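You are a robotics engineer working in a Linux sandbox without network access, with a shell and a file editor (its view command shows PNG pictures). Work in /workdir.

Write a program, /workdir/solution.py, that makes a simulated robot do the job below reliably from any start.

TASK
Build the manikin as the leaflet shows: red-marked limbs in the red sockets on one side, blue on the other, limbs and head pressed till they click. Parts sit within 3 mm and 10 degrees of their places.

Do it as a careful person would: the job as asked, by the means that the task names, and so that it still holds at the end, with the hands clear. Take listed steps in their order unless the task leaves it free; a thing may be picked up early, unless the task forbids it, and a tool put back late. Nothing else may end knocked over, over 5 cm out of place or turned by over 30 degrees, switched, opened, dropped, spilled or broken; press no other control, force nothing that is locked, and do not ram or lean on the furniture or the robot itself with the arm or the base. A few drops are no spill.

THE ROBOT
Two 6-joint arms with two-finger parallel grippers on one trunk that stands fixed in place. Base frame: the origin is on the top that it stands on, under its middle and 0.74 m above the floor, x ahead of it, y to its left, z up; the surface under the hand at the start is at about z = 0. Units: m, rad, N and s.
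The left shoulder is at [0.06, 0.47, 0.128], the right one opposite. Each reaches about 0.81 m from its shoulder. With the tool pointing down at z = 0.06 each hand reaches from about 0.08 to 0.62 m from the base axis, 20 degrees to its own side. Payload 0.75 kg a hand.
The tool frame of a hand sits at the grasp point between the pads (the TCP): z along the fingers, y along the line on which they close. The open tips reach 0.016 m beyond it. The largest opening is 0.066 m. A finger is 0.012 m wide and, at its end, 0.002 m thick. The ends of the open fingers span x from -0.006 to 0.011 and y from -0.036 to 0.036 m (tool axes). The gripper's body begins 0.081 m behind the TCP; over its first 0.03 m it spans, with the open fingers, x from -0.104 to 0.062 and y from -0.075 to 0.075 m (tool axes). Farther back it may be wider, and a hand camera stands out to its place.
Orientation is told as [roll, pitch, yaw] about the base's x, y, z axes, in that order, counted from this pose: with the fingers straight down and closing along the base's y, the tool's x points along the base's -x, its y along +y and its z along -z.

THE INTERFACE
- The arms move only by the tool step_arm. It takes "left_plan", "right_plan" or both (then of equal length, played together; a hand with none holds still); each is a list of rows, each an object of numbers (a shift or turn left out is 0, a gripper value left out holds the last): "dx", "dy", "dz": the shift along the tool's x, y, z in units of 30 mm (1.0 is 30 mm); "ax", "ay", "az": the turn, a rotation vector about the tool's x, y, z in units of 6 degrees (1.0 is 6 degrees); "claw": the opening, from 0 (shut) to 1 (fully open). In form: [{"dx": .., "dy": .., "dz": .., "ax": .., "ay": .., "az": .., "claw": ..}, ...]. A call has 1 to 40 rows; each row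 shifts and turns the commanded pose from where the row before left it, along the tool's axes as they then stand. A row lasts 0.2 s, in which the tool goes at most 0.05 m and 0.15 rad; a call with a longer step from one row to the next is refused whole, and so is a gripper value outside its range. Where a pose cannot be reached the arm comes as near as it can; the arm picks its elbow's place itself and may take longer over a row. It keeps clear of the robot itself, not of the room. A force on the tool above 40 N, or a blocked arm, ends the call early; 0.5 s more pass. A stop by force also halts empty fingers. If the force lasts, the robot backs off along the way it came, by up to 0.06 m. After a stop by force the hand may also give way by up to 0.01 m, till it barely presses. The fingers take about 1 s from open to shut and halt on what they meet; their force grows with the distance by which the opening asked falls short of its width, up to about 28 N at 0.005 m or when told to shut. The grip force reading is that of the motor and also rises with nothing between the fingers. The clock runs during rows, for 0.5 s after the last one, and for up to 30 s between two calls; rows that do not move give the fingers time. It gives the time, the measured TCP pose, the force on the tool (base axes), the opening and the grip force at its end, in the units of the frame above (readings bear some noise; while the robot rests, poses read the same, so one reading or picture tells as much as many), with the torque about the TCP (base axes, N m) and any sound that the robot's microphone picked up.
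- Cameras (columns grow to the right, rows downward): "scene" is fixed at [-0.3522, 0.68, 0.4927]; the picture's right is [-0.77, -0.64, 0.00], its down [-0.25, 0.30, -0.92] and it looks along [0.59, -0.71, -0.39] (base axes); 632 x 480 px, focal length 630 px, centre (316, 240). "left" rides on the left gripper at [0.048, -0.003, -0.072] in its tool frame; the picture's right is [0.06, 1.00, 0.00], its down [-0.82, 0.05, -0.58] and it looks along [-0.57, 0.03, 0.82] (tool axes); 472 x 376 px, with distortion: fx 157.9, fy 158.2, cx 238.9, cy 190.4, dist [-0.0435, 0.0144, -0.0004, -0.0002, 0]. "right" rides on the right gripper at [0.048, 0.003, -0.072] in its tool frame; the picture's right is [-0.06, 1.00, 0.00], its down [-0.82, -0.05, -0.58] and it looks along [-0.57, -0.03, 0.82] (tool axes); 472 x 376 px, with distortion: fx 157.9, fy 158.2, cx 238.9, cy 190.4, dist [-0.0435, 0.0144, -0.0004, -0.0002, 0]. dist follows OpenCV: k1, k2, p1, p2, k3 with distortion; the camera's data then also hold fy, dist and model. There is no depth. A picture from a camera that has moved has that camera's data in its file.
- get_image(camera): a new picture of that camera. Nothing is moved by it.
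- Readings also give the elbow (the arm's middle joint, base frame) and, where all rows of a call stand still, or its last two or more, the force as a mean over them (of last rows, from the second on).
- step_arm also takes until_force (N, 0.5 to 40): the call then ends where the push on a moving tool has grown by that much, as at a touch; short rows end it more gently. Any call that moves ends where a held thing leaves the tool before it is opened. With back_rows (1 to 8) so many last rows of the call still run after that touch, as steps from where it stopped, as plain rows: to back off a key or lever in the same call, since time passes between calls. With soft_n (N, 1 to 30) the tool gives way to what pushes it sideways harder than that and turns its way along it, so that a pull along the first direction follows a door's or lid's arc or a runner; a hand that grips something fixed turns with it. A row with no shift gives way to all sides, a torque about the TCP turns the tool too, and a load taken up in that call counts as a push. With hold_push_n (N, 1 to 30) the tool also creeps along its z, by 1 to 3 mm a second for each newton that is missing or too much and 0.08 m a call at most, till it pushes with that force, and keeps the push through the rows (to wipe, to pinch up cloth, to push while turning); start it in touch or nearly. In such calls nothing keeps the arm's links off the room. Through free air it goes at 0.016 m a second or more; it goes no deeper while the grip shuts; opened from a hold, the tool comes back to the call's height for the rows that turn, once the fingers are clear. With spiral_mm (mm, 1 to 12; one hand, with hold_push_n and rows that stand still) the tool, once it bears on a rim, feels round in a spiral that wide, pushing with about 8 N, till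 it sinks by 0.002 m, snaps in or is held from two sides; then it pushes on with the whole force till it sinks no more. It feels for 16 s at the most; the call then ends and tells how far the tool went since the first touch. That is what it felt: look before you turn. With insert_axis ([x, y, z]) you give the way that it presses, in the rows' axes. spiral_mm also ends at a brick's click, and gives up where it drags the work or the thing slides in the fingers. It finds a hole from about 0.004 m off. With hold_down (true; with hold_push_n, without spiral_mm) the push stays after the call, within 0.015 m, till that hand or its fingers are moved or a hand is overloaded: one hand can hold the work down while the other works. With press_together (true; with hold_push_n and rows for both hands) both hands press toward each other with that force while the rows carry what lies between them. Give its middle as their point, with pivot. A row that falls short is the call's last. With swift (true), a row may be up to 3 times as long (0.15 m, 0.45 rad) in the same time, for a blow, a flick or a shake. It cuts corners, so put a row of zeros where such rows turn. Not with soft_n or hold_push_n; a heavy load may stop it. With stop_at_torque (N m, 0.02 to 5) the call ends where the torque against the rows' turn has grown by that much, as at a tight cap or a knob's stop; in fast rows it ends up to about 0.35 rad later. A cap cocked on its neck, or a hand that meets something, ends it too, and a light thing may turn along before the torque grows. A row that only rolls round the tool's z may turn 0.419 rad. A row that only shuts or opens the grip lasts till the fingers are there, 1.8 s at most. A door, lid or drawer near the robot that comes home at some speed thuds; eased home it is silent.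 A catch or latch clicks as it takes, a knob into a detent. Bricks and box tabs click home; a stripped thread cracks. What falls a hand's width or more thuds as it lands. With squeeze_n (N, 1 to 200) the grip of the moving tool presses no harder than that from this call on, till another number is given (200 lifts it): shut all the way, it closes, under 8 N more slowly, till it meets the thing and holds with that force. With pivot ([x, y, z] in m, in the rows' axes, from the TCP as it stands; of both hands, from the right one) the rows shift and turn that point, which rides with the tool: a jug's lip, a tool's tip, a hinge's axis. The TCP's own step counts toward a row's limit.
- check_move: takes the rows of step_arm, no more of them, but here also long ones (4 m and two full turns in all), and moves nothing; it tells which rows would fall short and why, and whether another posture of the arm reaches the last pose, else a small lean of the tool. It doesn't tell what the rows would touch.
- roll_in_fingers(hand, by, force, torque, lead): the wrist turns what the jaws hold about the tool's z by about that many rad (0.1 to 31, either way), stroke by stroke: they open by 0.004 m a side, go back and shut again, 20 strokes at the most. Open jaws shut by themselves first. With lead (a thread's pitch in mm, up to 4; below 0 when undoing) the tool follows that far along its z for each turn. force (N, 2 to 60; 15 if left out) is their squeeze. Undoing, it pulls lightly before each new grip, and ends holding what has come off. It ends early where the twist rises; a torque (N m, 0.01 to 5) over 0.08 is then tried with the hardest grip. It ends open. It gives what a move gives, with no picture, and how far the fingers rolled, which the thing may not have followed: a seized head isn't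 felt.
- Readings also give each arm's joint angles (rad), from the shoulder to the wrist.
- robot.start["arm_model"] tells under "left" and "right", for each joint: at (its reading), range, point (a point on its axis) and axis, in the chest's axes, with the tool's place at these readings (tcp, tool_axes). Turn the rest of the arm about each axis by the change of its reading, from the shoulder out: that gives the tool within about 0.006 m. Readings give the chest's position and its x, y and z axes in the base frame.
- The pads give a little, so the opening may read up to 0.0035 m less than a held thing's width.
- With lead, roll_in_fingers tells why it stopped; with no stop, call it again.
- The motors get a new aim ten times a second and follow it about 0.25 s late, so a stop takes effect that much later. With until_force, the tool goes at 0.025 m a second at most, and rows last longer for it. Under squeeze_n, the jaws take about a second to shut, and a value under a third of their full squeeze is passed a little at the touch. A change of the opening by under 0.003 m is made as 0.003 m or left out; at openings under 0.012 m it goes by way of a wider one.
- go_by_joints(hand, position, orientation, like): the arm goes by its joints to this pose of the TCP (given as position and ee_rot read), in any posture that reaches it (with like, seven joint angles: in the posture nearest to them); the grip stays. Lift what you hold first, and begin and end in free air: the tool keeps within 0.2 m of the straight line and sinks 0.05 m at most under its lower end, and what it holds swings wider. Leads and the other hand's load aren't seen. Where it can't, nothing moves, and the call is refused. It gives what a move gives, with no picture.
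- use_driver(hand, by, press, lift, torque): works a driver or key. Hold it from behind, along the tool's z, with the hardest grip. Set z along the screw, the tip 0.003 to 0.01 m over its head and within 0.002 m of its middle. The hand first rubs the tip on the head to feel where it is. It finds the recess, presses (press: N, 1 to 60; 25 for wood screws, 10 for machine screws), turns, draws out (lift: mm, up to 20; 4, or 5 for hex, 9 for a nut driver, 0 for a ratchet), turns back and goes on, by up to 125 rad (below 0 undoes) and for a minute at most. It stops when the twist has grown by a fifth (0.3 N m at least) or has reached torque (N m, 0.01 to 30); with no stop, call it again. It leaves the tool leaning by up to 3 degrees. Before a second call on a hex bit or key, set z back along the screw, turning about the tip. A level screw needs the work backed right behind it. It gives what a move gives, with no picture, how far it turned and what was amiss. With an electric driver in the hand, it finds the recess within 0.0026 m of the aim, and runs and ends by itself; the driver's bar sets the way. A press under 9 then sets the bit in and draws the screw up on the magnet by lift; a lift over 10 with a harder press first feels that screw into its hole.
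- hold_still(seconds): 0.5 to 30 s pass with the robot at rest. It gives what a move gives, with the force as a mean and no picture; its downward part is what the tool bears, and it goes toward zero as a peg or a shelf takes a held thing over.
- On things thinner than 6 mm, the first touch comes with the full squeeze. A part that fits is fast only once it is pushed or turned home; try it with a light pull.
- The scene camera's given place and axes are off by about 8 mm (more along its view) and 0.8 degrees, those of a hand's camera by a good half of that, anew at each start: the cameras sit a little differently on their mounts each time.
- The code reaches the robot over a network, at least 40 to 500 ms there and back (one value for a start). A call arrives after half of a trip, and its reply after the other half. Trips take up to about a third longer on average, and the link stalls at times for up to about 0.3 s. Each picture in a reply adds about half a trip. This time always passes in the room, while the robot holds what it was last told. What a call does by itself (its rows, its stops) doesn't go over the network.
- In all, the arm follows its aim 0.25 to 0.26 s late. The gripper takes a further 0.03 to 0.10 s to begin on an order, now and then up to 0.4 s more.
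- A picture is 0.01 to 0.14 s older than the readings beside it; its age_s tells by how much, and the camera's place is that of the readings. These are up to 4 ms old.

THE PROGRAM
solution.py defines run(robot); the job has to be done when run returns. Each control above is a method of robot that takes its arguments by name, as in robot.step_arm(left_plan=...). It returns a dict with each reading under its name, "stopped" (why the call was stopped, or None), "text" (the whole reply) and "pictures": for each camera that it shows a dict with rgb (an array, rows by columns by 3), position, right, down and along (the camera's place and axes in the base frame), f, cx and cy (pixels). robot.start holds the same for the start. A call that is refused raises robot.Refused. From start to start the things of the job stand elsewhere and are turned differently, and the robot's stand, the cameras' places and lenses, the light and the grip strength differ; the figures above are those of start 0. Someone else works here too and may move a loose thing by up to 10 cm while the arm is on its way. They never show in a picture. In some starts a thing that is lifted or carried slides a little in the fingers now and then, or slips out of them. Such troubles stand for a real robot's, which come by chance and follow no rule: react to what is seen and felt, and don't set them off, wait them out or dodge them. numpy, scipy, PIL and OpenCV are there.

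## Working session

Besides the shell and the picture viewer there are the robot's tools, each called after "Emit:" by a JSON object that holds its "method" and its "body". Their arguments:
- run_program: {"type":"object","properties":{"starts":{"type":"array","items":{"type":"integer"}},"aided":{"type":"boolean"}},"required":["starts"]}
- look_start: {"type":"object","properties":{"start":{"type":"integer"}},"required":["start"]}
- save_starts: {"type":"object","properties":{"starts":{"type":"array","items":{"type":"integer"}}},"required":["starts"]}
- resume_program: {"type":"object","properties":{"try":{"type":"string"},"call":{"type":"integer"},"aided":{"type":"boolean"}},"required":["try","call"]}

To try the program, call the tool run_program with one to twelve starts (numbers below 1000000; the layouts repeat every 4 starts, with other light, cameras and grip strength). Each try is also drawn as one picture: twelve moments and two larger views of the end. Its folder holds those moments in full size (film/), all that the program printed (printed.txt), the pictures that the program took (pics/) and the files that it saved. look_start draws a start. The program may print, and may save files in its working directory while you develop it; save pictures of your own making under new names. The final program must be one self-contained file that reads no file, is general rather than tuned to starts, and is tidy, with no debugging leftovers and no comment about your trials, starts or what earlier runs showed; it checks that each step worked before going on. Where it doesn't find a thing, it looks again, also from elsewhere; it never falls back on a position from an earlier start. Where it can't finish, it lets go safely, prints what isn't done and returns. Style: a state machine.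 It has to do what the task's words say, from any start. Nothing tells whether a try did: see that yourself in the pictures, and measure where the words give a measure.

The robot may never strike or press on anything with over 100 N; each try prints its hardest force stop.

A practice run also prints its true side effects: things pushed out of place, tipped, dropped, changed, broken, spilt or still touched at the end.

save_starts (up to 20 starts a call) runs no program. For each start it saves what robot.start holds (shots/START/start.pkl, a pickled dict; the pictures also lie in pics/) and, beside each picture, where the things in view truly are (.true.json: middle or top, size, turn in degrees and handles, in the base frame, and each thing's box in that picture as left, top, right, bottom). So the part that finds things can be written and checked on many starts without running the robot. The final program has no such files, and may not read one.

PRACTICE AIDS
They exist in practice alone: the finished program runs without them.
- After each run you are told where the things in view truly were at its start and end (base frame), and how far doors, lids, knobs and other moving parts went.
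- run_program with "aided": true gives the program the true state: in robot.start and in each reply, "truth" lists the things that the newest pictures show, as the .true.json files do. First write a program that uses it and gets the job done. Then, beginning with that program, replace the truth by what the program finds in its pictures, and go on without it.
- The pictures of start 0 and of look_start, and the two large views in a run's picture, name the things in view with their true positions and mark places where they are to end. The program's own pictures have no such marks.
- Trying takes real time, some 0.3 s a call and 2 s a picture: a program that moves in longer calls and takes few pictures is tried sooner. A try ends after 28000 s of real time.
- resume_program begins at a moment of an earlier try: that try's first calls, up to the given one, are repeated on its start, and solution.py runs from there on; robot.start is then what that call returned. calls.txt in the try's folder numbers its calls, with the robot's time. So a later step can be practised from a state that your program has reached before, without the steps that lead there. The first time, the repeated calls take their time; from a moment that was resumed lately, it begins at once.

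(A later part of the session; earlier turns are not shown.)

```bash
cd /workdir && cat src/70_job.py
```

```text
# ---------------------------------------------------------------- the job, as a state machine

SETBACKS = 10       # how many troubles are borne before giving up
TRIES = 12          # how often a hand comes at one part
PECKS = 24          # how often a part is tried at its place before all is looked at anew
PUSHES, NUDGES = 6, 4
FAIR = -0.008       # the least merit of a grasp that is worth trying
ON_TABLE, ON_ROD = spread_of(2, 0.7, 0.01, 1), spread_of(1.5, 1, 1, 3)
IN_HAND, SWUNG = spread_of(2, 2, 3, 3), spread_of(2, 2, 8, 8)
BEFORE_FEET, OVER_HEAD = (0.007, -0.04, 0.025), (0, 0, 0.329)       # points to look at, in the stand's frame


def sits(where, seat):
    """Whether a part has dropped into a seat."""
    off = inv(seat) @ where
    return norm(off[:2, 3]) < 0.006 and abs(off[2, 3]) < 0.015 and tilt_of(off) < 20 * DEG


class Job(Shop):
    """Each state does one step, checks it, and gives the next state."""

    def __init__(self, robot):
        super().__init__(robot)
        self.random = np.random.default_rng(0)
        self.calibrated, self.setbacks, self.views = False, 0, []
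        self.checked, self.faults = [], []      # the parts that are done with, and what is amiss with them
        self.tried = []                         # hands with the tool's axes, as they were used on the present part
        self.name = self.arm = self.way = self.turn = None
        self.grasp = self.held = None           # how the present part is to be taken, and how it is held
        self.lost = None                        # the part that has slipped, where it was last held
        self.beyond = 0.0                       # how far past square the chest has to be nudged, for the play in the joints
        self.carries = self.pecks = self.pushes = self.nudges = self.heard = 0

    @property
    def part(self):
        return PARTS[self.name]

    def run(self):
        state = self.begin
        while state:
            try:
                state = state()
            except Slip as slip:
                (self.arm, self.lost), state = slip.args, self.free
            except Trouble as trouble:
                state = self.recover(trouble)
        for line in self.faults + [f"the {name} is not in its place" for name in PARTS if name not in self.built]:
            print("Not done:", line)

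    def recover(self, trouble):
        print(f"Trouble: {trouble}")
        self.setbacks += 1
        return self.survey if self.setbacks <= SETBACKS else self.finish if self.setbacks <= SETBACKS + 2 else None

    def free(self):
        """Opens the fingers after a slip, before they move: the part may be caught between their shanks.

        Till it is found again, the hands keep clear of where it was taken, where it was last held, and its place.
        """
        arm = self.arm
        has_room = Room(arm.rig, self.scene(self.name)).having(self.held.opening).clearance(arm.q) > 0.002
        arm.grip(self.held.opening if has_room else self.held.width + SLACK)
        self.things["unknown"] = joined(self.lost, [self.lost.at(self.place_of(self.name))])
        raise Trouble(f"the {self.name} has slipped out of the fingers")

    def begin(self):
        for arm in self.arms:
            self.rise(arm)
        self.things["unknown"] = UNKNOWN
        return self.survey

    def survey(self):
        """Looks at the table from all round, and finds what stands on it."""
        for arm in self.arms:
            self.park(arm)
        self.things["unknown"] = UNKNOWN
        jitter = self.random.uniform(-1, 1, (len(OUTLOOKS), 6)) * (self.setbacks > 0)
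        self.views = [view for arm in self.arms if not arm.load for view in self.tour(arm, jitter)]
        if not self.calibrated:
            self.calibrated = calibrate(self.views, [arm.rig for arm in self.arms])
            if not self.calibrated:
                raise Trouble("the pictures have too little in common to calibrate the arms")
        missing = set(self.locate(self.views))
        if missing - set(PARTS):
            raise Trouble(f"not found: {', '.join(missing - set(PARTS))}")
        self.upset |= missing
        return self.seek

    def seek(self):
        """Finds the parts that may have fallen: roughly in the survey's views, and then with close ones."""
        fallen = [name for name in self.standing() if name in self.upset]
        for name in fallen:
            self.locate_fallen(name, self.views)
        del self.things["unknown"]
        for name in fallen:
            thing, holder = self.things[name], PARTS[name].holder
            top = np.r_[apply(thing.pose, thing.middle)[:2], apply(thing.pose, thing.corners)[:, 2].max() + 0.005]
            for arm in (arm for arm in self.arms if not arm.load):
                self.views += self.spy(arm, top, (35, 55, 75))
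                self.park(arm)
            if not self.locate_fallen(name, self.views):
                raise Trouble(f"not found: {name}")
            if name == self.name and sits(thing.pose, self.place_of(name)):
                self.built.append(name)
            elif holder and sits(thing.pose, self.things[holder].pose @ STOWED[name]):
                self.stowed.append(name)
            elif tilt_of(thing.pose) < 5 * DEG and abs(thing.pose[2, 3]) < 0.003:
                thing.pose = flat_pose(*thing.pose[:2, 3], 0, bearing(thing.pose[:3, 0]))
                self.upset.remove(name)
        return self.carry if self.hands() else self.check if self.built != self.checked else self.choose

    def uses(self, arm, tool):
        """How often the hand has been tried on the part in about this way."""
        return sum(side == arm.side and norm(rotvec(R.T @ tool[:3, :3])) < 15 * DEG for side, R in self.tried)

    def way_to_place(self, room, grasp, tightest=0.0):
        place, rise = self.place_of(self.name), self.part.rise
        options = [(turn, placing(room, place @ turn @ grasp.tool, grasp.width, rise), grasp) for turn in self.part.turns]
        return best_way(options, tightest=tightest)

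    def final_grasps(self, arm):
        """The grasps by which a hand can put the part in its place."""
        room = Room(arm.rig, self.scene(self.name))
        ways = [(grasp, self.way_to_place(room, grasp)[1]) for grasp in self.part.grasps(False)]
        return [grasp._replace(cost=way.clearance - way.merit, clearance=way.clearance) for grasp, way in ways if way.merit > FAIR]

    def tiers(self, arm):
        """Lists of a hand's grasps: final ones, spare ones after which the part has to change hands once, or twice, and any."""
        def every_turn(grasps):
            return [grasp._replace(tool=turn @ grasp.tool, cost=grasp.cost + 0.003 * self.uses(arm, turn @ grasp.tool))
                    for grasp, turn in product(grasps, self.part.turns)]

        yield every_turn(self.final_grasps(arm))
        spares = self.part.grasps(True)
        for later in (self.some(grasps, 20) for grasps in islice(self.tiers(self.other(arm)), 2)):
            yield every_turn(spare for spare in spares if any(beside(spare, later, 0.007)))
        yield every_turn(spares)

    def some(self, items, count):
        return [items[i] for i in self.random.permutation(len(items))[:count]]

    def best_pick(self, where, tier):
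        """The best hand with its grasp for the part in some pose, from a list of grasps for each hand, and the way."""
        rooms = [Room(arm.rig, self.scene(self.name)) for arm in self.arms]
        return best_way((((arm, grasp), picking(room, where, grasp, 0.035), grasp)
                         for arm, room, grasps in zip(self.arms, rooms, tier) for grasp in grasps), FAIR, 0.001)

    def choose(self):
        """Finds a hand and a grasp for the next part; if it can be, one by which it is also placed."""
        if len(self.built) == len(PARTS):
            return self.square
        self.name = list(PARTS)[len(self.built)]
        self.heard, self.pushes = len(self.sounds), 0
        for tier in zip(*map(self.tiers, self.arms)):
            label, self.way = self.best_pick(self.things[self.name].pose, tier)
            if label:
                self.arm, self.grasp = label
                return self.reach
        raise Trouble(f"no grasp for the {self.name}")

    def reach(self):
        """Brings the open fingers round the part, looking at it on the way."""
        arm, name, views = self.arm, self.name, []
        self.tried.append((arm.side, self.grasp.tool[:3, :3]))
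        if len(self.tried) > TRIES:
            raise Trouble(f"the {name} has been tried too often")
        anew = self.offer if self.hands() else self.choose
        self.open(arm, self.grasp.opening)
        if not self.bring(arm, self.way.postures[0]):
            return anew
        free = name in self.upset and name not in self.stowed
        spread = IN_HAND if free else spread_of(2, 1, 2 if name in self.stowed else 0.7, 2)
        for stop, wide in ((BACK, spread_of(4, 4, 6, 6) if free else spread_of(5, 1, 0.7, 5)), (pose(), None)):
            if not arm.move(self.grasping() @ stop, 0.012):
                break
            views.append(self.look(arm))
            unfit = self.refit(views, {name: spread}, wide)
            if unfit or not self.hands() and marks_merit(self.thing(name), views) < -0.1:
                arm.move(self.grasping() @ BACK, 0.012)
                return self.doubt(unfit)
        else:
            if arm.settle(self.grasping(), 0.001, 4) < 0.007:
                return self.take_over if self.hands() else self.take
        arm.move(self.grasping() @ BACK, 0.012)
        return anew

    def grasping(self):
        """The tool's pose at which the fingers are round the part."""
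        return self.thing(self.name).pose @ self.grasp.tool

    def doubt(self, unfit):
        """Deals with a part that is not as it seemed from afar."""
        if self.name == "chest" and not unfit and not self.hands():
            self.things["chest"].pose = self.things["chest"].pose @ flat_pose(0, 0, 0, np.pi)
            return self.choose
        if len(self.tried) > 1:
            self.loosen()
        raise Trouble(f"the {self.name} does not stand as it seemed to")

    def loosen(self):
        """From now on the present part may be anywhere."""
        self.upset.add(self.name)
        self.stowed = [name for name in self.stowed if name != self.name]

    def close(self, squeeze):
        """Shuts the fingers; tells whether they have met the part."""
        arm, thing = self.arm, self.thing(self.name)
        self.loosen()
        arm.grip(0, squeeze_n=squeeze)
        met = abs(arm.opening + 0.002 - self.grasp.width) < 0.005
        if met:
            self.other(arm).load, arm.load = None, thing.at(inv(arm.tool) @ thing.pose)
            self.held, self.carries = self.grasp, 0
        return met

    def let_go(self, arm, opening):
        arm.load = None
        arm.grip(opening)
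        arm.move(arm.tool @ BACK)

    def take(self):
        """Grips and lifts the part; a limb is drawn from its holder with a light grip, so that its peg doesn't jam."""
        arm, thing, tool = self.arm, self.things[self.name], self.arm.tool
        holder = self.part.holder if self.name in self.stowed else None
        if self.close(4 if holder else 200):
            arm.move(shifted(arm.tool, UP * 0.022), 0.003)
            arm.grip(0, squeeze_n=200)
            arm.move(shifted(arm.tool, UP * 0.013), 0.005)
            view, lift = self.look(arm), arm.tool @ inv(tool)
            if self.rising(thing, lift, view) > -0.05 and not (holder and self.rising(self.laden(holder), lift, view) > 0.05):
                self.refit([view], {self.name: IN_HAND}, SWUNG)
                if holder:
                    self.refit([view], {holder: ON_TABLE}, spread_of(6, 0.7, 0.01, 5))
                return self.carry
            arm.move(tool, 0.003)
        self.let_go(arm, self.grasp.opening)
        raise Trouble(f"the {self.name} has not come away in the fingers")

    def rising(self, thing, lift, view):
        """How much better a thing fits the view if it has risen with the hand than if it has stayed."""
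        scene = self.scene(thing.name, *self.borne(thing.name))
        stayed, risen = (search((thing.at(T @ thing.pose), IN_HAND, thing.middle), [view], scene, SWUNG).score for T in (pose(), lift))
        return max(risen, FITS) - max(stayed, FITS)

    def carry(self):
        """Takes the part to its place, unless it is held badly for that."""
        arm = self.arm = self.hands()[self.name]
        self.carries, self.pecks = self.carries + 1, 0
        if self.held.final and self.carries < 3:
            room = Room(arm.rig, self.scene(self.name))
            self.turn, self.way = self.way_to_place(room, Grasp(inv(arm.load.pose), self.held.width), -0.002)
            if self.way.postures is not None and self.bring(arm, self.way.postures[0]):
                return self.align
        return self.regrasp

    def regrasp(self):
        """Stands the held part on a spot where it can be taken by a final grasp; a limb can't stand."""
        arm = self.hands()[self.name]
        self.park(self.other(arm))
        if not self.part.holder and len(self.tried) < TRIES:
            finals = [next(self.tiers(each)) for each in self.arms]
            spots = islice(self.spots(arm, np.zeros(2000)), 30)
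            if self.lay_down(arm, (spot for spot in spots if self.best_pick(spot[0], finals)[1].merit > 0.002)):
                return self.choose
        return self.offer

    def meetings(self, giver, grasps):
        """Random places in free air at which the other hand can take the held part by one of the grasps."""
        room, taker = self.room(giver), self.other(giver)
        for _ in range(6000 * bool(grasps)):
            turn = Rotation.random(random_state=self.random).as_matrix()
            tool = pose(self.random.uniform((0.05, -0.2, 0.1), (0.3, 0.2, 0.35)), turn)
            where = tool @ giver.load.pose
            if giver.rig.postures(tool) and taker.rig.postures(where @ self.some(grasps, 1)[0].tool):
                held = clear_way([(room, tool), (room, tool @ BACK)], Grasp(tool, 0, clearance=WIDE), 0.035)
                if held.postures is not None:
                    space = Room(taker.rig, self.scene(self.name) + arm_things(giver.rig, held.postures[0], giver.opening))
                    grasp, way = best_way(((grasp, picking(space, where, grasp, 0), grasp) for grasp in grasps), FAIR, 0.001)
                    if grasp:
                        yield held.postures[0], grasp, way

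    def offer(self):
        """Holds the part out to the other hand, so that this can take it by a better grasp."""
        giver = self.hands()[self.name]
        taker, held = self.other(giver), Grasp(inv(giver.load.pose), self.held.width)
        self.park(taker)
        for grasps in self.tiers(taker) if len(self.tried) < TRIES and self.name != "neck" else []:
            meetings = islice(self.meetings(giver, self.some(list(beside(held, grasps, 0.004)), 60)), 12)
            for q, grasp, way in sorted(meetings, key=lambda meeting: -meeting[2].merit)[:3]:
                if self.bring(giver, q):
                    giver.settle(giver.rig.tool(q), 0.003, 2)
                    self.arm, self.grasp, self.way = taker, grasp, way
                    return self.reach
        self.rid(giver)
        raise Trouble(f"the {self.name} had to be laid down")

    def spots(self, arm, leans):
        """Random poses on free spots of the table in which the held part, leaning so far, can be left; each with its way."""
        room, thing = self.room(arm), arm.load
        for lean in leans:
            x, y, yaw, roll = self.random.uniform((0.05, -0.3, -np.pi, -np.pi), (0.35, 0.3, np.pi, np.pi))
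            where = flat_pose(x, y, 0, yaw) @ pose(rotation=rot((lean, 0, 0)) @ rot(UP * roll))
            where = shifted(where, UP * (0.002 - apply(where, thing.corners)[:, 2].min()))
            if room.tree.query(apply(where, thing.middle))[0] > thing.radius + 0.015:
                way = clear_way(placing(room, where @ inv(thing.pose), self.held.opening, 0.02), Grasp(where, 0), 0.005)
                if way.postures is not None:
                    yield where, way

    def lay_down(self, arm, spots):
        """Leaves the held part on one of the spots; tells whether it could be brought to any."""
        for where, way in islice(spots, 6):
            if self.bring(arm, way.postures[0]):
                arm.settle(where @ inv(arm.load.pose), 0.002, 2)
                self.things[self.name].pose = where
                self.let_go(arm, self.held.opening)
                return True
        return False

    def rid(self, arm):
        """Lays the held part down anywhere: a limb as flat, and another part as upright as it can be."""
        leans = (np.pi / 2 if self.part.holder else 0) + np.linspace(0, 1, 3000) ** 2 * self.random.uniform(-np.pi, np.pi, 3000)
        if not self.lay_down(arm, self.spots(arm, leans)):
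            self.set_down(arm)

    def set_down(self, arm):
        """Lowers the held part where it is, as far as there is room, and lets go."""
        room, q, lower = self.room(arm), arm.q, arm.q
        least = min(room.clearance(q) - 0.002, 0)
        while lower is not None and room.clearance(lower) > least:
            q, lower = lower, arm.rig.solve(shifted(arm.rig.tool(lower), -UP * 0.003), lower)
        arm.move(arm.rig.tool(q), 0.005)
        self.let_go(arm, self.held.opening)

    def take_over(self):
        """Grips the part that the other hand holds out; that one lets go and draws back."""
        arm, giver, width = self.arm, self.other(self.arm), self.held.width
        if not self.close(200):
            self.let_go(arm, self.grasp.opening)
            raise Trouble(f"the {arm.side} hand has missed the {self.name}")
        self.let_go(giver, width + SLACK)
        if self.refit([self.look(each) for each in self.arms], {self.name: IN_HAND}, SWUNG):
            raise Trouble(f"the {self.name} does not show in the hand")
        return self.carry

    def over(self, height):
        """The tool's pose that holds the part so far above its place."""
        return shifted(self.place_of(self.name) @ self.turn @ inv(self.arm.load.pose), UP * height)

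    def offset(self):
        """How far the held part is from its place."""
        return (self.arm.tool @ self.arm.load.pose - self.place_of(self.name))[:3, 3]

    def mouth(self):
        """Where the part first meets its host: a socket's mouth, or the tip of the rod."""
        return self.place_of(self.name)[:3, 3] + UP * (0 if self.part.holder else self.part.rise)

    def with_hosts(self, spread):
        """The spreads of the part and of what is to bear it."""
        return {self.name: spread, self.part.host: ON_ROD, "stand": ON_TABLE}

    def fit_joint(self, views, scale, wide=None):
        """Measures the held part and its host; tells whether both show."""
        spreads = self.with_hosts(IN_HAND)
        unfit = self.refit(views, {name: scale * spread for name, spread in spreads.items()}, wide, self.mouth())
        return self.name not in unfit and len(unfit) < len(spreads) - 1

    def align(self):
        """Holds the part over its place, while the other hand's camera looks from two sides."""
        arm, part = self.arm, self.part
        arm.move(self.over(part.rise + 0.008))
        view = self.look(arm)
        target, elevations = (self.mouth() + UP * 0.002, (25, 40, 55)) if part.holder else (self.mouth() - UP * 0.004, (8, 20, 32))
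        later = [thing for q in self.way.postures[1:] for thing in arm_things(arm.rig, q, self.held.width + SLACK)]
        if not self.fit_joint([view] + self.spy(self.other(arm), target, elevations, [view.pose[:3, 3]], later), 1, SWUNG):
            raise Trouble(f"the {self.name} or its place does not show")
        return self.insert if self.can_lower() else self.regrasp

    def can_lower(self):
        """Whether the part, as it now lies in the fingers, can still be lowered to its place."""
        stops = placing(Room(self.arm.rig, self.scene(self.name)), self.over(0), self.held.width, self.part.rise)
        return clear_way(stops, Grasp(self.over(0), self.held.width), tightest=-0.003).postures is not None

    def insert(self):
        """One try at lowering the part onto the rod or into the socket; later tries aim farther from the middle."""
        arm, part = self.arm, self.part
        self.pecks += 1
        if self.pecks > PECKS:
            raise Trouble(f"the {self.name} does not go in")
        arm.settle(self.over(part.rise + 0.006), 0.0015, 2)
        for _ in range(2):
            arm.settle(self.over(part.rise + 0.003), 0.0008, 4)
            if not self.fit_joint([self.look(each) for each in self.arms], 0.3):
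                break
            if norm(self.offset()[:2]) < 0.0008:
                break
        if not self.can_lower():
            return self.align
        aside = rot(UP * 2.4 * self.pecks) @ (0.0006 * np.sqrt(self.pecks - 1), 0, 0)
        arm.settle(shifted(self.over(part.rise + 0.002), aside), 0.0007, 6)
        self.heard, height = len(self.sounds), part.rise + 0.002
        while height > 0 and self.offset()[2] - height < part.give and arm.force[2] < 22:
            height = max(0.0, height - (0.004 if height > part.rise - 0.014 else 0.02))
            arm.move(shifted(self.over(height), aside * (height > part.rise - 0.008)), 0.004, touching=True)
        return self.press if self.depth() > 0.002 else self.withdraw

    def depth(self):
        return self.part.rise - self.offset()[2]

    def has_clicked(self):
        return any("snap" in sound or "click" in sound for sound in self.sounds[self.heard:])

    def withdraw(self):
        """Lifts the part clear after a miss, which may have swung a limb in the fingers."""
        arm = self.arm
        arm.move(shifted(arm.tool, UP * (max(self.depth(), 0) + 0.007)), 0.005, touching=True)
        if self.part.holder and not self.fit_joint([self.look(each) for each in self.arms], 0.5, spread_of(1, 1, 6, 1)):
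            return self.align
        return self.carry if not self.can_lower() else self.insert if self.pecks % 3 else self.align

    def press(self):
        """Presses the held part down, the harder the less it gives, but gently till it is surely in."""
        arm, part, force, width = self.arm, self.part, 4, self.arm.opening
        seated, point = shifted(arm.tool, -UP * self.offset()[2]), self.place_of(self.name)[:3, 3]
        while not self.has_clicked() and self.offset()[2] > (-0.003 if part.clicks else 0.001) and arm.opening > width - 0.001:
            height = self.offset()[2]
            q = arm.rig.solve(shifted(seated, UP * max(0.0, height - 0.008)), arm.q)
            if force > (part.firm if self.depth() > part.entry else 4) or q is None or not arm.lean(q, point, force):
                break
            force += 3 * (self.offset()[2] > height - 0.002)
        arm.lean(arm.q, point, 0)
        if part.clicks and not self.has_clicked():       # it may have slid or swung in the fingers instead
            if not self.fit_joint([self.look(each) for each in self.arms], 0.7, spread_of(1, 4, 6, 1)):
                return self.withdraw
        is_in = self.depth() > part.entry and norm(self.offset()[:2]) < 0.003 + 0.1 * self.depth()
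        return self.release if is_in or self.has_clicked() else self.withdraw

    def release(self):
        self.things[self.name].pose = self.place_of(self.name) @ self.turn
        self.built.append(self.name)
        self.let_go(self.arm, self.held.width + SLACK)
        return self.check

    def seat(self):
        """The part's place, turned as the part is."""
        return flat_pose(*self.place_of(self.name)[:3, 3], bearing(self.things[self.name].pose[:3, 0]))

    def standing_out(self):
        """How far the spot to push on is from where it belongs."""
        return apply(self.things[self.name].pose, self.part.spot) - apply(self.seat(), self.part.spot)

    def check(self):
        """Makes sure that the part sits in its place and, if it should, has clicked."""
        part, thing = self.part, self.things[self.name]
        spreads = self.with_hosts(spread_of(0.6, 3, 6 if part.clicks else 1, 3))
        views = [self.look(arm) for arm in self.arms]
        if self.name in self.refit(views, spreads) and not self.has_clicked():
            self.park(self.arm)
            views += self.spy(self.other(self.arm), apply(thing.pose, part.spot) + UP * 0.005, (8, 20, 32))
            if self.name in self.refit(views, spreads) and part.clicks:
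                self.built.remove(self.name)
                raise Trouble(f"the {self.name} has not stayed in its place")
        if not (self.has_clicked() if part.clicks else self.standing_out()[2] < 0.0025):
            if self.pushes < PUSHES:
                return self.push
            self.faults.append(f"the {self.name} is not pressed home")
        thing.pose = self.place_of(self.name) if part.holder else self.seat()
        self.checked.append(self.name)
        self.tried = []
        return self.choose

    def come(self, ways, opening):
        """Brings an empty hand to the start of the best untried way, each a tool's pose with stops; gives that hand and pose."""
        rooms = {arm: Room(arm.rig, self.scene()).having(opening) for arm in self.arms}
        label, way = best_way((((arm, tool), [(rooms[arm], stop) for stop in stops], Grasp(tool, 0))
                               for arm, (tool, stops) in product(self.arms, ways) if not self.uses(arm, tool)), 0.0)
        if label is None:
            return None, None
        arm, tool = label
        self.tried.append((arm.side, tool[:3, :3]))
        self.open(arm, opening)
        return label if self.bring(arm, way.postures[0]) else (None, None)

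    def push(self):
        """Presses the part home with the tips of the shut fingers; one that leans is drawn upright by them."""
        self.pushes += 1
        above = [shifted(self.seat(), self.standing_out() + UP * height) for height in (0.03, 0.012)]
        arm, tool = self.come([(tool, [where @ tool for where in above]) for tool in self.part.pushes()], 0)
        if not arm:
            return self.check
        self.arm = arm
        self.refit([self.look(arm)], self.with_hosts(spread_of(1, 2, 1, 1)))
        home, spot, out = self.seat() @ tool, apply(self.seat(), self.part.spot), self.standing_out()
        arm.settle(shifted(home, out + UP * 0.006), 0.0012, 3)
        arm.move(shifted(home, out * FLAT), 0.003, touching=True)
        drift = np.zeros(3)
        for force in range(4, 40 if self.part.clicks else 15, 4):
            target = shifted(home, out * FLAT * max(1 - force / 6, -0.35))
            rocking = rot(UP * 0.6 * force) @ (0.0005 * (self.pushes - 1), 0, 0)
            q = arm.rig.solve(shifted(target, drift + rocking), arm.q)
            if q is None or self.has_clicked() or (arm.tool - home)[2, 3] < -0.008 or arm.force[2] > 30 or not arm.lean(q, spot, force):
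                break
            drift += 0.6 * (target - arm.tool)[:3, 3] * FLAT
        arm.lean(arm.q, spot, 0)
        arm.move(shifted(arm.tool, UP * 0.03))
        return self.check

    def square(self):
        """Measures from all round how far the chest, which has play on the rod, is turned against the stand."""
        views = []
        for arm, target in product(self.arms, apply(self.things["stand"].pose, (BEFORE_FEET, OVER_HEAD))):
            self.park(self.other(arm))
            views += self.spy(arm, target, (20, 35, 50))
        self.refit(views, {"chest": ON_ROD, "stand": ON_TABLE}, spread_of(0.7, 0.7, 0.7, 4))
        askew = bearing((inv(self.place_of("chest")) @ self.things["chest"].pose)[:3, 0])
        self.beyond = np.clip(self.beyond - 0.7 * askew, -4 * DEG, 4 * DEG)
        return self.nudge if abs(askew) > 1.2 * DEG and self.nudges < NUDGES else self.finish

    def nudge(self):
        """Turns the chest back: the fingers close in on the raised forearm, a little beyond its place."""
        self.nudges, self.tried = self.nudges + 1, []
        target = self.place_of("chest") @ flat_pose(0, 0, 0, self.beyond) @ PARTS["red arm"].place
        arm, tool = self.come([(tool, [target @ tool @ BACK, target @ tool]) for tool in FOREARM], FULL_OPENING)
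        if not arm:
            return self.finish
        arm.settle(target @ tool, 0.001, 3)
        arm.grip(FOREARM_WIDTH + 0.002)
        arm.grip(FULL_OPENING)
        arm.move(target @ tool @ BACK)
        self.put("chest", self.place_of("chest"))
        return self.square

    def finish(self):
        """Lays down what a hand may still hold, and takes the hands clear."""
        for arm in self.hands().values():
            self.rid(arm)
        for arm in self.arms:
            self.park(arm)


def run(robot):
    Job(robot).run()
```

```bash
cd /workdir && cat dj.py ck.py stub.py build.py ed.py
```

```text
# dev wrapper round Job: logs, truth, checkpoints
from dv import *
import manikin as M, traceback
class Log:
    """robot proxy that counts calls and logs"""
    def __init__(s,robot,start=None,n=0):
        s._r=robot; s.start=start or robot.start; s.n=n; s.Refused=robot.Refused; s.truth={}; s.limit=n+2500; s.last=s.start
    def __getattr__(s,k):
        f=getattr(s._r,k)
        def g(**kw):
            s.n+=1
            if s.n>s.limit: raise RuntimeError('call limit')
            r=f(**kw)
            for t in r.get('truth') or []:
                n=NAMES.get(t['name'],t['name'])
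                if n=='limb holder': n='red holder' if t['centre'][1]>.03 else 'blue holder'
                o=s.truth.get(n); s.truth[n]=t
                if o and n!=getattr(s,'busy',None) and (norm(np.subtract(o['centre'],t['centre']))>.004 or abs(o['tilt']-t['tilt'])>6): print('!!MOVED #%d'%s.n,n,o['centre'],o['yaw'],o['tilt'],'->',t['centre'],t['yaw'],t['tilt'])
            if k!='get_image':
                s.last=r; x=[y for y in news(r) if not y.startswith('stops so far')]; o={a:b for a,b in kw.items() if not a.endswith('_plan') and a!='insert_axis'}
                sd='left' if 'left_plan' in kw else 'right'
                if x or o: print('      #%d t%.0f'%(s.n,r['time']),sd[0],o or '','F',r[sd+'_ft_force'],'w',r[sd+'_gripper_width'],*[y.replace('; the commanded pose is now the measured one','*') for y in x])
            return r
        return g
def f1(x): return np.array2string(np.asarray(x),precision=1,suppress_small=True,separator=' ').replace('  ',' ').replace('[ ','[')
M.Way.__new__.__defaults__=(None,)
SKIP=('lost','views','arms','things','arm','R','first','state','log','sounds','t0')
FITS_=[None]
_fit=M.fit
def fit_(*a,**k):
    FITS_[0]=_fit(*a,**k); return FITS_[0]
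M.fit=fit_
class DJob(Job):
    def __init__(s,robot,resume=None):
        sys.stdout=open('out.txt','w',buffering=1); s.state=''; s.first='begin'; s.log=open('log.pkl','wb')
        if resume:
            ck=pickle.load(open(f'/workdir/runs/{resume[0]}/ck/{resume[1]}.pkl','rb')); s.R=Log(robot,ck['start'],ck['n'])
        else: s.R=Log(robot)
        super().__init__(s.R)
        if resume:
            for a,d in zip(s.arms,ck['arms']): a.rig.correct(d['errors']); a.rig.cast=d['cast']; a.read(ck.get('reply') or d['reply']); a.rest=d.get('rest',a.q); a.sent=d.get('sent'); a.load=d['load'] and s.things[d['load'][0]].at(d['load'][1])
            s.things={n:(s.things.get(n) or UNKNOWN).at(T) for n,T in ck['things'].items()}; s.__dict__.update(ck['misc']); s.sounds+=ck['sounds']; s.R.truth=ck['truth']; s.R.last=ck.get('reply')
            if ck['arm'] is not None: s.arm=s.arms[ck['arm']]
            s.first=ck['state']
        pickle.dump(s.R.start,s.log)
    def save(s,state):
        os.makedirs('ck',exist_ok=True); st=dict(s.R.start); st['pictures']={k:{a:b for a,b in v.items() if a!='rgb'} for k,v in st['pictures'].items()}
        pickle.dump(dict(start=st,n=s.R.n,state=state,arm=s.arms.index(s.arm) if s.arm else None,sounds=s.sounds,reply={k:v for k,v in s.R.last.items() if k not in('pictures','arm_model')},truth=s.R.truth,
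          arms=[dict(errors=a.rig.errors,cast=a.rig.cast,rest=a.rest,sent=a.sent,load=a.load and (a.load.name,a.load.pose)) for a in s.arms],
          things={n:t.pose for n,t in s.things.items()},misc={k:v for k,v in s.__dict__.items() if k not in SKIP}),open(f'ck/{s.R.n}.pkl','wb'))
    def look(s,arm):
        v=super().look(arm); o=s.other(arm); v.tag='%d'%s.R.n
        pickle.dump(dict(tag=v.tag,state=s.state,name=s.name or '',side=arm.side,rgb=v.rgb,q=v.q,opening=v.opening,focal=v.focal,centre=v.centre,dist=v.dist,other=(o.q,o.opening),tools={a.side:T for a,T in v.tools.items()},truth=dict(s.R.truth),scene={t.name:t.pose for t in s.scene()}),s.log); s.log.flush()
        return v
    def noted(s,views):
        pickle.dump(dict(tags=[v.tag for v in views],then=[v.then for v in views],scene={t.name:t.pose for t in s.scene()},errors=[a.rig.errors for a in s.arms],casts=[a.rig.cast for a in s.arms]),s.log); s.log.flush()
    def tru(s,name,T):
        t=s.R.truth.get(name)
        if not t or name not in SHAPES: return ''
        P=np.vstack([x.vertices for x in SHAPES[name]]); c=apply(T,(P.min(0)+P.max(0))/2)
        return 'vs truth %s yaw %.0f tilt %.1f/%d'%(f1(1000*(c-t['centre'])),wrap(bearing(T[:3,0])-t['yaw']*DEG)/DEG,tilt_of(T)/DEG,t['tilt'])
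    def refit(s,views,spreads,*a,**k):
        T={t.name:t.pose for t in s.scene()}; r=super().refit(views,spreads,*a,**k); s.noted(views)
        for n,f in zip(spreads,FITS_[0]): print('   fit',n,','.join(v.tag for v in views),'%.2f/%d'%f[1:],f1(mm(gap(f.pose,T[n]))),s.tru(n,f.pose))
        return r
    def locate(s,views):
        r=super().locate(views); s.noted(views)
        for n in s.standing(): print('   found',n,s.tru(n,s.things[n].pose))
        return r
    def locate_fallen(s,name,views):
        r=super().locate_fallen(name,views); s.noted(views); print('   fallen',name,r,len(views),f1(1000*s.things[name].pose[:3,3]),s.tru(name,s.things[name].pose)); return r
    def square(s):
        r=super().square(); T=s.R.truth
        if T: print('   askew %.1f beyond %.1f'%(bearing((inv(s.place_of("chest"))@s.things["chest"].pose)[:3,0])/DEG,s.beyond/DEG),[(T[k]['centre'][:2],T[k]['yaw']) for k in('stand','chest','red arm','blue arm')])
        return r
    def rising(s,*a):
        r=super().rising(*a); print('   rising',a[0].name,'%.2f'%r); return r
    def recover(s,e):
        print('TROUBLE #%d'%s.R.n,s.state,s.name,e)
        for a in s.arms: s.look(a)
        s.R.get_image(camera='scene'); print('  truth',s.R.truth.get(s.name))
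        return super().recover(e) if s.setbacks<s.patience else None
    def play(s,state=None,until=None,patience=0):
        state=getattr(s,state or s.first); t0=time.time(); s.patience=patience; SKIP_=SKIP
        while state:
            s.R.busy=next((x.load.name for x in s.arms if x.load),None) or (s.name if state.__name__ in('take','take_over','check','push','regrasp') else None)
            s.state=state.__name__; s.save(s.state); a=s.arm; x=''
            if a and a.load and s.state in('insert','press','release'): x='off '+f1(mm(gap(inv(s.place_of(s.name)@s.turn)@a.tool@a.load.pose,pose())))
            if s.state=='reach': G=s.grasp.tool; x='%s %s h%.0f t%.0f m%.1f q%s'%(a.side,'final' if s.grasp.final else 'spare %s'%f1(1000*G[:3,3]),bearing(-G[:3,0]+G[:3,2])/DEG,np.arccos(min(1,-G[2,2]))/DEG,s.way.merit*1e3,f1(s.way.postures[0]))
            print('#%d'%s.R.n,s.state,s.name or '','t%.0f real%.0f'%(s.R.last['time'],time.time()-t0),'w%.1f'%(a.opening*1e3) if a else '',x)
            if until and until(s): break
            try: state=state()
            except Slip as e: (s.arm,s.lost),state=e.args,s.free
            except Trouble as e: state=s.recover(e)
            except Exception: print('CRASH',traceback.format_exc()); break
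        print('END',s.built,s.faults)
_settle=Arm.settle
def settle(a,T,*x,**k):
    n=a.link.robot.n; r=_settle(a,T,*x,**k); print('    settle',a.link.robot.n-n,f1(mm(gap(a.tool,T)))); return r
Arm.settle=settle
_move=dj_move=Arm.move
def move(a,T,*x,**k):
    r=_move(a,T,*x,**k); e=mm(gap(a.tool,T))
    if sys._getframe(1).f_code.co_name!='settle': print('    move #%d'%a.link.robot.n,a.side[0],f1(e),'F',f1(a.force),'w%.1f'%(a.opening*1e3),'' if r else 'FAILED')
    return r
Arm.move=move
_lean=dj_lean=Arm.lean
def lean(a,q,p,f):
    r=_lean(a,q,p,f); print('    lean #%d'%a.link.robot.n,f,f1(mm(gap(a.tool,a.rig.tool(q)))),'F',f1(a.force),'w%.1f'%(a.opening*1e3)); return r
Arm.lean=lean
def load(run,tags=None):
    """views of a run, with .things"""
    f=open(f'/workdir/runs/{run}/log.pkl','rb'); start=pickle.load(f); L={}; rigs={k:Rig(start,k) for k in SIDES}
    while True:
        try: e=pickle.load(f)
        except Exception: break
        if 'tag' in e:
            if tags is None or int(e['tag']) in tags: L[e['tag']]=e
        else:
            for t,th in zip(e['tags'],e.get('then') or [{}]*99):
                if t in L: L[t]['scene']={n:th.get(n,pose())@T for n,T in e['scene'].items()}
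            for k,er,c in zip(SIDES,e['errors'],e['casts']): rigs[k].correct(er); rigs[k].cast=c
    V={}
    for e in L.values():
        rig=rigs[e['side']]; T=rig.chain.forward(e['q'])[0]@rig.told_mount
        v=View(dict(rgb=e['rgb'],f=e['focal'][0],fy=e['focal'][1],cx=e['centre'][0]+.5,cy=e['centre'][1]+.5,dist=e['dist'],position=T[:3,3],right=T[:3,0],down=T[:3,1],along=T[:3,2]),rig,e['q'],e['opening'])
        v.tag=e['tag']; v.e=e; v.other_arm=arm_things(rigs['left' if e['side']=='right' else 'right'],*e['other'])
        v.things={n:Thing(n,SHAPES[n],T) for n,T in e['scene'].items() if n in SHAPES}; V[int(v.tag)]=v
    return V
def show(run,tags=None,cols=4,k=1,lines=True,pick=None):
    from mod import tile
    V=load(run,tags); ims=[]
    for t,v in V.items():
        if (pick and not pick(v.e)): continue
        im=cv2.resize(v.rgb[...,::-1],None,fx=k,fy=k,interpolation=cv2.INTER_CUBIC); th=list(v.things.values())
        for x in th if lines else []:
            p,_,_=visible_outline(v,x,th,4/k)
            for a in v.project(apply(x.pose,p)): cv2.circle(im,tuple(int(round(b)) for b in (a+.5)*k-.5),0 if k<2 else 1,(255,0,255),-1)
        im=np.ascontiguousarray(im[::-1,::-1]); cv2.putText(im,'%d %s %s %s'%(t,v.e['side'][0],v.e['state'],v.e['name']),(2,14),0,.5,(0,255,255),1); ims.append(im)
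    tile(ims,cols)
from dj import *
def job(run,call):
    ck=pickle.load(open(f'/workdir/runs/{run}/ck/{call}.pkl','rb'))
    class R: start=ck['start']; Refused=Exception
    o=sys.stdout; cwd=os.getcwd(); os.chdir('/tmp'); j=DJob(R,(run,call)); os.chdir(cwd); sys.stdout=o; return j
import sys
a=sys.argv[1] if len(sys.argv)>1 else "go(robot,{})"
open('/workdir/solution.py','w').write("import sys; sys.path.insert(0,'/workdir')\nfrom modes import *\ndef run(robot): "+a+"\n")
import glob,sys
txt=''.join(open(f).read() for f in sorted(glob.glob('/workdir/src/*.py')))
open('/workdir/manikin.py','w').write(txt)
if len(sys.argv)>1: open('/workdir/solution.py','w').write(txt)
def sub(f,a,b):
    f='/workdir/src/'+f+('' if f.endswith('.py') else '.py') if not f.startswith('/') else f
    t=open(f).read(); assert t.count(a)==1,(f,a,t.count(a)); open(f,'w').write(t.replace(a,b))
def between(f,a,b,new):
    """replace from marker a up to (not including) marker b"""
    f='/workdir/src/'+f+('' if f.endswith('.py') else '.py') if not f.startswith('/') else f
    t=open(f).read(); i=t.index(a); j=t.index(b,i+1) if b else len(t); open(f,'w').write(t[:i]+new+t[j:])
```

```bash
cd /workdir && python stub.py "DJob(robot).play(patience=1,until=lambda s:s.state=='seek')" && cat solution.py && cat src/20_camera.py && nproc && free -g
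```

```text
import sys; sys.path.insert(0,'/workdir')
from modes import *
def run(robot): DJob(robot).play(patience=1,until=lambda s:s.state=='seek')


# ---------------------------------------------------------------- pictures and calibration

# How far a rig may be from what is told: each joint's zero, the camera on its mount, and the arm's foot on the table.
RIG_SPREAD = np.r_[[2 * DEG] * 6, [0.005] * 3, [0.6 * DEG] * 3, [0.002] * 3, [0.25 * DEG] * 3]


class Rig:
    """An arm with its camera: what the readings say, and how the truth differs from that."""

    def __init__(self, start, side):
        self.side = side
        self.chain = Chain(start, side)
        self.told_mount = inv(self.chain.tool) @ told_pose(start["pictures"][side])
        self.limits = self.chain.limits + (0.06, -0.06)
        self.limits[2, 0] = 0.45        # the elbow stays bent
        self.cast = np.zeros(2)         # the tint of the light and the camera
        self.correct(np.zeros_like(RIG_SPREAD))

    def correct(self, errors):
        self.errors = errors
        self.mount = nudged(self.told_mount, errors[6:12])
        self.motion = nudged(pose(self.chain.points[1]), errors[12:]) @ pose(-self.chain.points[1])
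        self.true = self.chain.changed(errors[:6], self.motion)

    def tool(self, q):
        return self.true.forward(q)[0]

    def solve(self, target, near):
        """The joint readings at which the tool truly is at the target, or None; no joint goes farther past a limit."""
        q = self.true.solve(target, near)
        return q if q is not None and self.excess(q) <= self.excess(near) else None

    def excess(self, q):
        return np.abs(q - np.clip(q, *self.limits.T)).max()

    def postures(self, target):
        return [q for q in (q - self.errors[:6] for q in self.chain.postures(inv(self.motion) @ target)) if not self.excess(q)]

    def camera_jacobian(self, q):
        """How the camera's pose changes with the errors."""
        T, points, axes = self.true.forward(q)
        eye, R = (T @ self.mount)[:3, 3], T[:3, :3]
        J = np.zeros((6, len(self.errors)))
        J[:3, :6], J[3:, :6] = np.cross(axes, eye - points).T, axes.T
        J[:3, 6:9], J[3:, 9:12] = R, R
        J[:, 12:], J[:3, 15:] = np.eye(6), np.cross(np.eye(3), eye - self.chain.points[1]).T
        return J


def told_pose(picture):
    return pose(picture["position"], axes_matrix([picture[k] for k in ("right", "down", "along")]))


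class View:
    """One picture of a hand camera."""

    def __init__(self, picture, rig, q, opening):
        self.rig, self.opening = rig, opening
        self.rgb = np.asarray(picture["rgb"], np.uint8)
        self.size = np.array(self.rgb.shape[1::-1])
        self.focal = np.array([picture["f"], picture.get("fy", picture["f"])])
        self.centre = np.array([picture["cx"], picture["cy"]]) - 0.5
        self.dist = np.array(picture.get("dist", np.zeros(5)), float)
        self.q = rig.chain.refined(q, told_pose(picture) @ inv(rig.told_mount))
        self.maps, self.other_arm = {}, []
        self.tools = {}     # where each hand was
        self.then = {}      # for things in a hand, what takes them back to where they were
        self.place()

    def place(self):
        self.tool = self.rig.tool(self.q)
        self.pose = self.tool @ self.rig.mount
        self.fingers = hand_things(self.tool, self.opening)[:2]

    def pixels(self, points):
        """Pixel places of points given in the camera's frame."""
        depth = np.maximum(points[..., 2], 0.2 * norm(points[..., :2]) + 1e-6)
        x, y = points[..., 0] / depth, points[..., 1] / depth
        k1, k2, p1, p2, k3 = self.dist
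        r = x * x + y * y
        s = np.minimum(r, 4.0)
        radial = 1 + s * (k1 + s * (k2 + s * k3))
        return np.stack([x * radial + 2 * p1 * x * y + p2 * (r + 2 * x * x),
                         y * radial + 2 * p2 * x * y + p1 * (r + 2 * y * y)], -1) * self.focal + self.centre

    def project(self, points):
        return self.pixels(apply(inv(self.pose), points))

    def contains(self, points, margin=5):
        local = apply(inv(self.pose), points)
        pixels = self.pixels(local)
        return (local[..., 2] > 0.01) & (pixels > margin).all(-1) & (pixels < self.size - 1 - margin).all(-1)

    def rays(self, pixels):
        """Directions of pixels in the camera's frame."""
        flat = ((np.asarray(pixels, float) - self.centre) / self.focal).reshape(-1, 1, 2)
        flat = cv2.undistortPoints(flat, np.eye(3), self.dist)[:, 0]
        return unit(np.c_[flat, np.ones(len(flat))])


def free_pixels(view, things, margin=0):
    """1 where none of the things shows, nor anything within so many pixels of them."""
    mask = np.ones(view.rgb.shape[:2], np.uint8)
    for thing in things:
        for solid in thing.solids:
            points = apply(inv(view.pose) @ thing.pose, solid.surface(thing.spacing))
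            if points[:, 2].max() > 0:
                corners = cv2.convexHull(view.pixels(points[points[:, 2] > 0]).astype(np.float32))
                cv2.fillConvexPoly(mask, np.round(corners).astype(np.int32), 0)
    return cv2.erode(mask, np.ones((2 * margin + 1,) * 2))


def find_features(view):
    sift = cv2.SIFT_create(1200, contrastThreshold=0.012, enable_precise_upscale=True)
    points, looks = sift.detectAndCompute(cv2.cvtColor(view.rgb, cv2.COLOR_RGB2GRAY), free_pixels(view, view.fingers, 8))
    if len(points) < 10:
        return None
    pixels = np.array([point.pt for point in points])
    return pixels, view.rays(pixels), np.sqrt(looks / looks.sum(1, keepdims=True))


def match_features(first, second, baseline, slack):
    """Index pairs of features that look alike and whose rays, given in the base frame, miss each other by less than an angle."""
    (rays, looks), (other_rays, other_looks) = first, second
    planes = unit(np.cross(baseline, rays))
    meeting = (np.abs(planes @ other_rays.T) < slack) & (other_rays @ baseline < (rays @ baseline)[:, None] + slack)
    likeness = np.where(meeting, looks @ other_looks.T, 0.7)
    best = likeness.argmax(1)
    top = -np.partition(-likeness, 1, axis=1)[:, :2]
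    mutual = likeness.argmax(0)[best] == np.arange(len(best))
    i = np.flatnonzero(mutual & (1 - top[:, 0] < 0.5 * (1 - top[:, 1])))
    return zip(i, best[i])


def feature_tracks(views, features, slack):
    """Sightings of points that show in several views: view index, point index, pixel, ray."""
    parent = {}

    def root(key):
        while parent.setdefault(key, key) != key:
            key = parent[key]
        return key

    turned = [(rays @ view.pose[:3, :3].T, looks) for view, (_, rays, looks) in zip(views, features)]
    for i, view in enumerate(views):
        for j, other in enumerate(views[:i]):
            if view.pose[:3, 2] @ other.pose[:3, 2] > 0.2:
                for a, b in match_features(turned[i], turned[j], unit((other.pose - view.pose)[:3, 3]), slack):
                    parent[root((i, a))] = root((j, b))
    groups = {}
    for key in list(parent):
        groups.setdefault(root(key), []).append(key)
    tracks = [g for g in groups.values() if 3 <= len(g) == len({i for i, _ in g})]
    return [np.array(column) for column in zip(*[
        (i, n, features[i][0][k], features[i][1][k]) for n, track in enumerate(tracks) for i, k in track])]


def calibrate(views, rigs):
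    """Finds the rigs' errors from features that show in several views; tells whether enough of them agree."""
    found = [(view, features) for view, features in zip(views, map(find_features, views)) if features]
    views, features, count = [view for view, _ in found], [features for _, features in found], 0
    for slack, scales in ((0.2, (16, 8, 4, 2, 1, 0.5)), (0.015, (1, 0.5, 0.4))):
        sightings = feature_tracks(views, features, slack)
        count = adjust(views, rigs, sightings, scales) if sightings else 0
    for rig in rigs:
        if count > 400:
            rig.cast = measure_cast([view for view in views if view.rig is rig])
        else:
            rig.correct(np.zeros_like(RIG_SPREAD))
    return count > 400


def adjust(views, rigs, sightings, scales):
    """Bundle adjustment, forgiving misses of ever fewer pixels; gives the number of sightings that fit."""
    seen_by, point, pixels, rays = sightings
    cameras = np.array([view.pose for view in views])
    n_views, n_points, n_seen = len(views), point.max() + 1, len(point)
    first = np.unique(point, return_index=True)[1]
    anchors = cameras[seen_by[first], :3, 3]
    directions = np.einsum("nij,nj->ni", cameras[seen_by[first], :3, :3], rays[first])
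    groups = [np.flatnonzero(seen_by == i) for i in range(n_views)]

    def misses(offsets):
        local = np.einsum("nji,nj->ni", cameras[seen_by, :3, :3], offsets)
        out = np.empty((n_seen, 2))
        for view, group in zip(views, groups):
            out[group] = view.pixels(local[group]) - pixels[group]
        return out

    def offsets_at(nearness):
        return directions[point] + nearness[point, None] * (anchors[point] - cameras[seen_by, :3, 3])

    trials = np.array([0.1, 0.3, 0.6, 1, 1.5, 2, 3, 4, 6, 8])
    costs = [np.bincount(point, np.minimum(norm(misses(offsets_at(np.full(n_points, t)))), 40)) for t in trials]
    nearness = trials[np.argmin(costs, 0)]

    size = len(RIG_SPREAD)
    n_free = 6 * n_views + size * len(rigs)
    wobble = np.r_[[0.0003] * 3, [0.06 * DEG] * 3]
    spread = np.tile(RIG_SPREAD, len(rigs))
    lines = np.arange(2 * n_seen).reshape(-1, 2, 1)

    def blocks(values, index, width):
        places = index[:, None, None] * values.shape[2] + np.arange(values.shape[2])
        line, place = np.broadcast_arrays(lines, places)
        return sparse.csr_matrix((values.ravel(), (line.ravel(), place.ravel())), (2 * n_seen, width))

    for scale in np.repeat(scales, 4):
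        offsets = offsets_at(nearness)
        miss = misses(offsets)
        weight = (norm(miss) < 5 * scale) / np.sqrt(1 + (norm(miss) / scale) ** 2) / 0.4
        slope = np.stack([misses(offsets + 1e-6 * e) - miss for e in np.eye(3)], -1) * 1e6 * weight[:, None, None]
        across = unit(np.cross(directions, [0.3, 0.2, 1.0]))
        across = np.stack([across, np.cross(directions, across)], -1)
        baseline = anchors[point] - cameras[seen_by, :3, 3]
        A = blocks(np.concatenate([-slope * nearness[point, None, None], np.cross(slope, offsets[:, None])], -1),
                   seen_by, n_free)
        B = blocks(slope @ np.concatenate([across[point], baseline[..., None]], -1), point, 3 * n_points)
        residual = (miss * weight[:, None]).ravel()
        D = (B.T @ B + sparse.diags(np.tile([9, 9, 0.25], n_points))).tobsr((3, 3))
        D.data = np.linalg.inv(D.data)
        AB = A.T @ B
        H = (A.T @ A - AB @ D @ AB.T).toarray()
        g = A.T @ residual - AB @ (D @ (B.T @ residual))

        ties, slack = np.zeros((6 * n_views, n_free)), np.zeros(6 * n_views)
        for i, view in enumerate(views):
            rows, at = slice(6 * i, 6 * i + 6), 6 * n_views + size * rigs.index(view.rig)
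            ties[rows, rows] = np.diag(1 / wobble)
            ties[rows, at:at + size] = -view.rig.camera_jacobian(view.q) / wobble[:, None]
            slack[rows] = gap(cameras[i], view.pose) / wobble
        H += ties.T @ ties + np.diag(np.r_[np.zeros(6 * n_views), spread ** -2])
        g += ties.T @ slack + np.r_[np.zeros(6 * n_views), np.concatenate([r.errors for r in rigs]) / spread ** 2]

        step = -np.linalg.solve(H, g)
        moves = -(D @ (B.T @ residual + AB.T @ step)).reshape(-1, 3)
        directions = directions + np.einsum("nij,nj->ni", across, moves[:, :2])
        nearness = np.clip(nearness + moves[:, 2], -0.1, 15)
        for rig, change in zip(rigs, step[6 * n_views:].reshape(-1, size)):
            rig.correct(rig.errors + change)
        for i, view in enumerate(views):
            cameras[i] = nudged(cameras[i], step[6 * i:6 * i + 6])
            view.place()
    return int((norm(misses(offsets_at(nearness))) < 1).sum())
2
               total        used        free      shared  buff/cache   available
Mem:               3           0           3           0           0           3
Swap:              0           0           0
```

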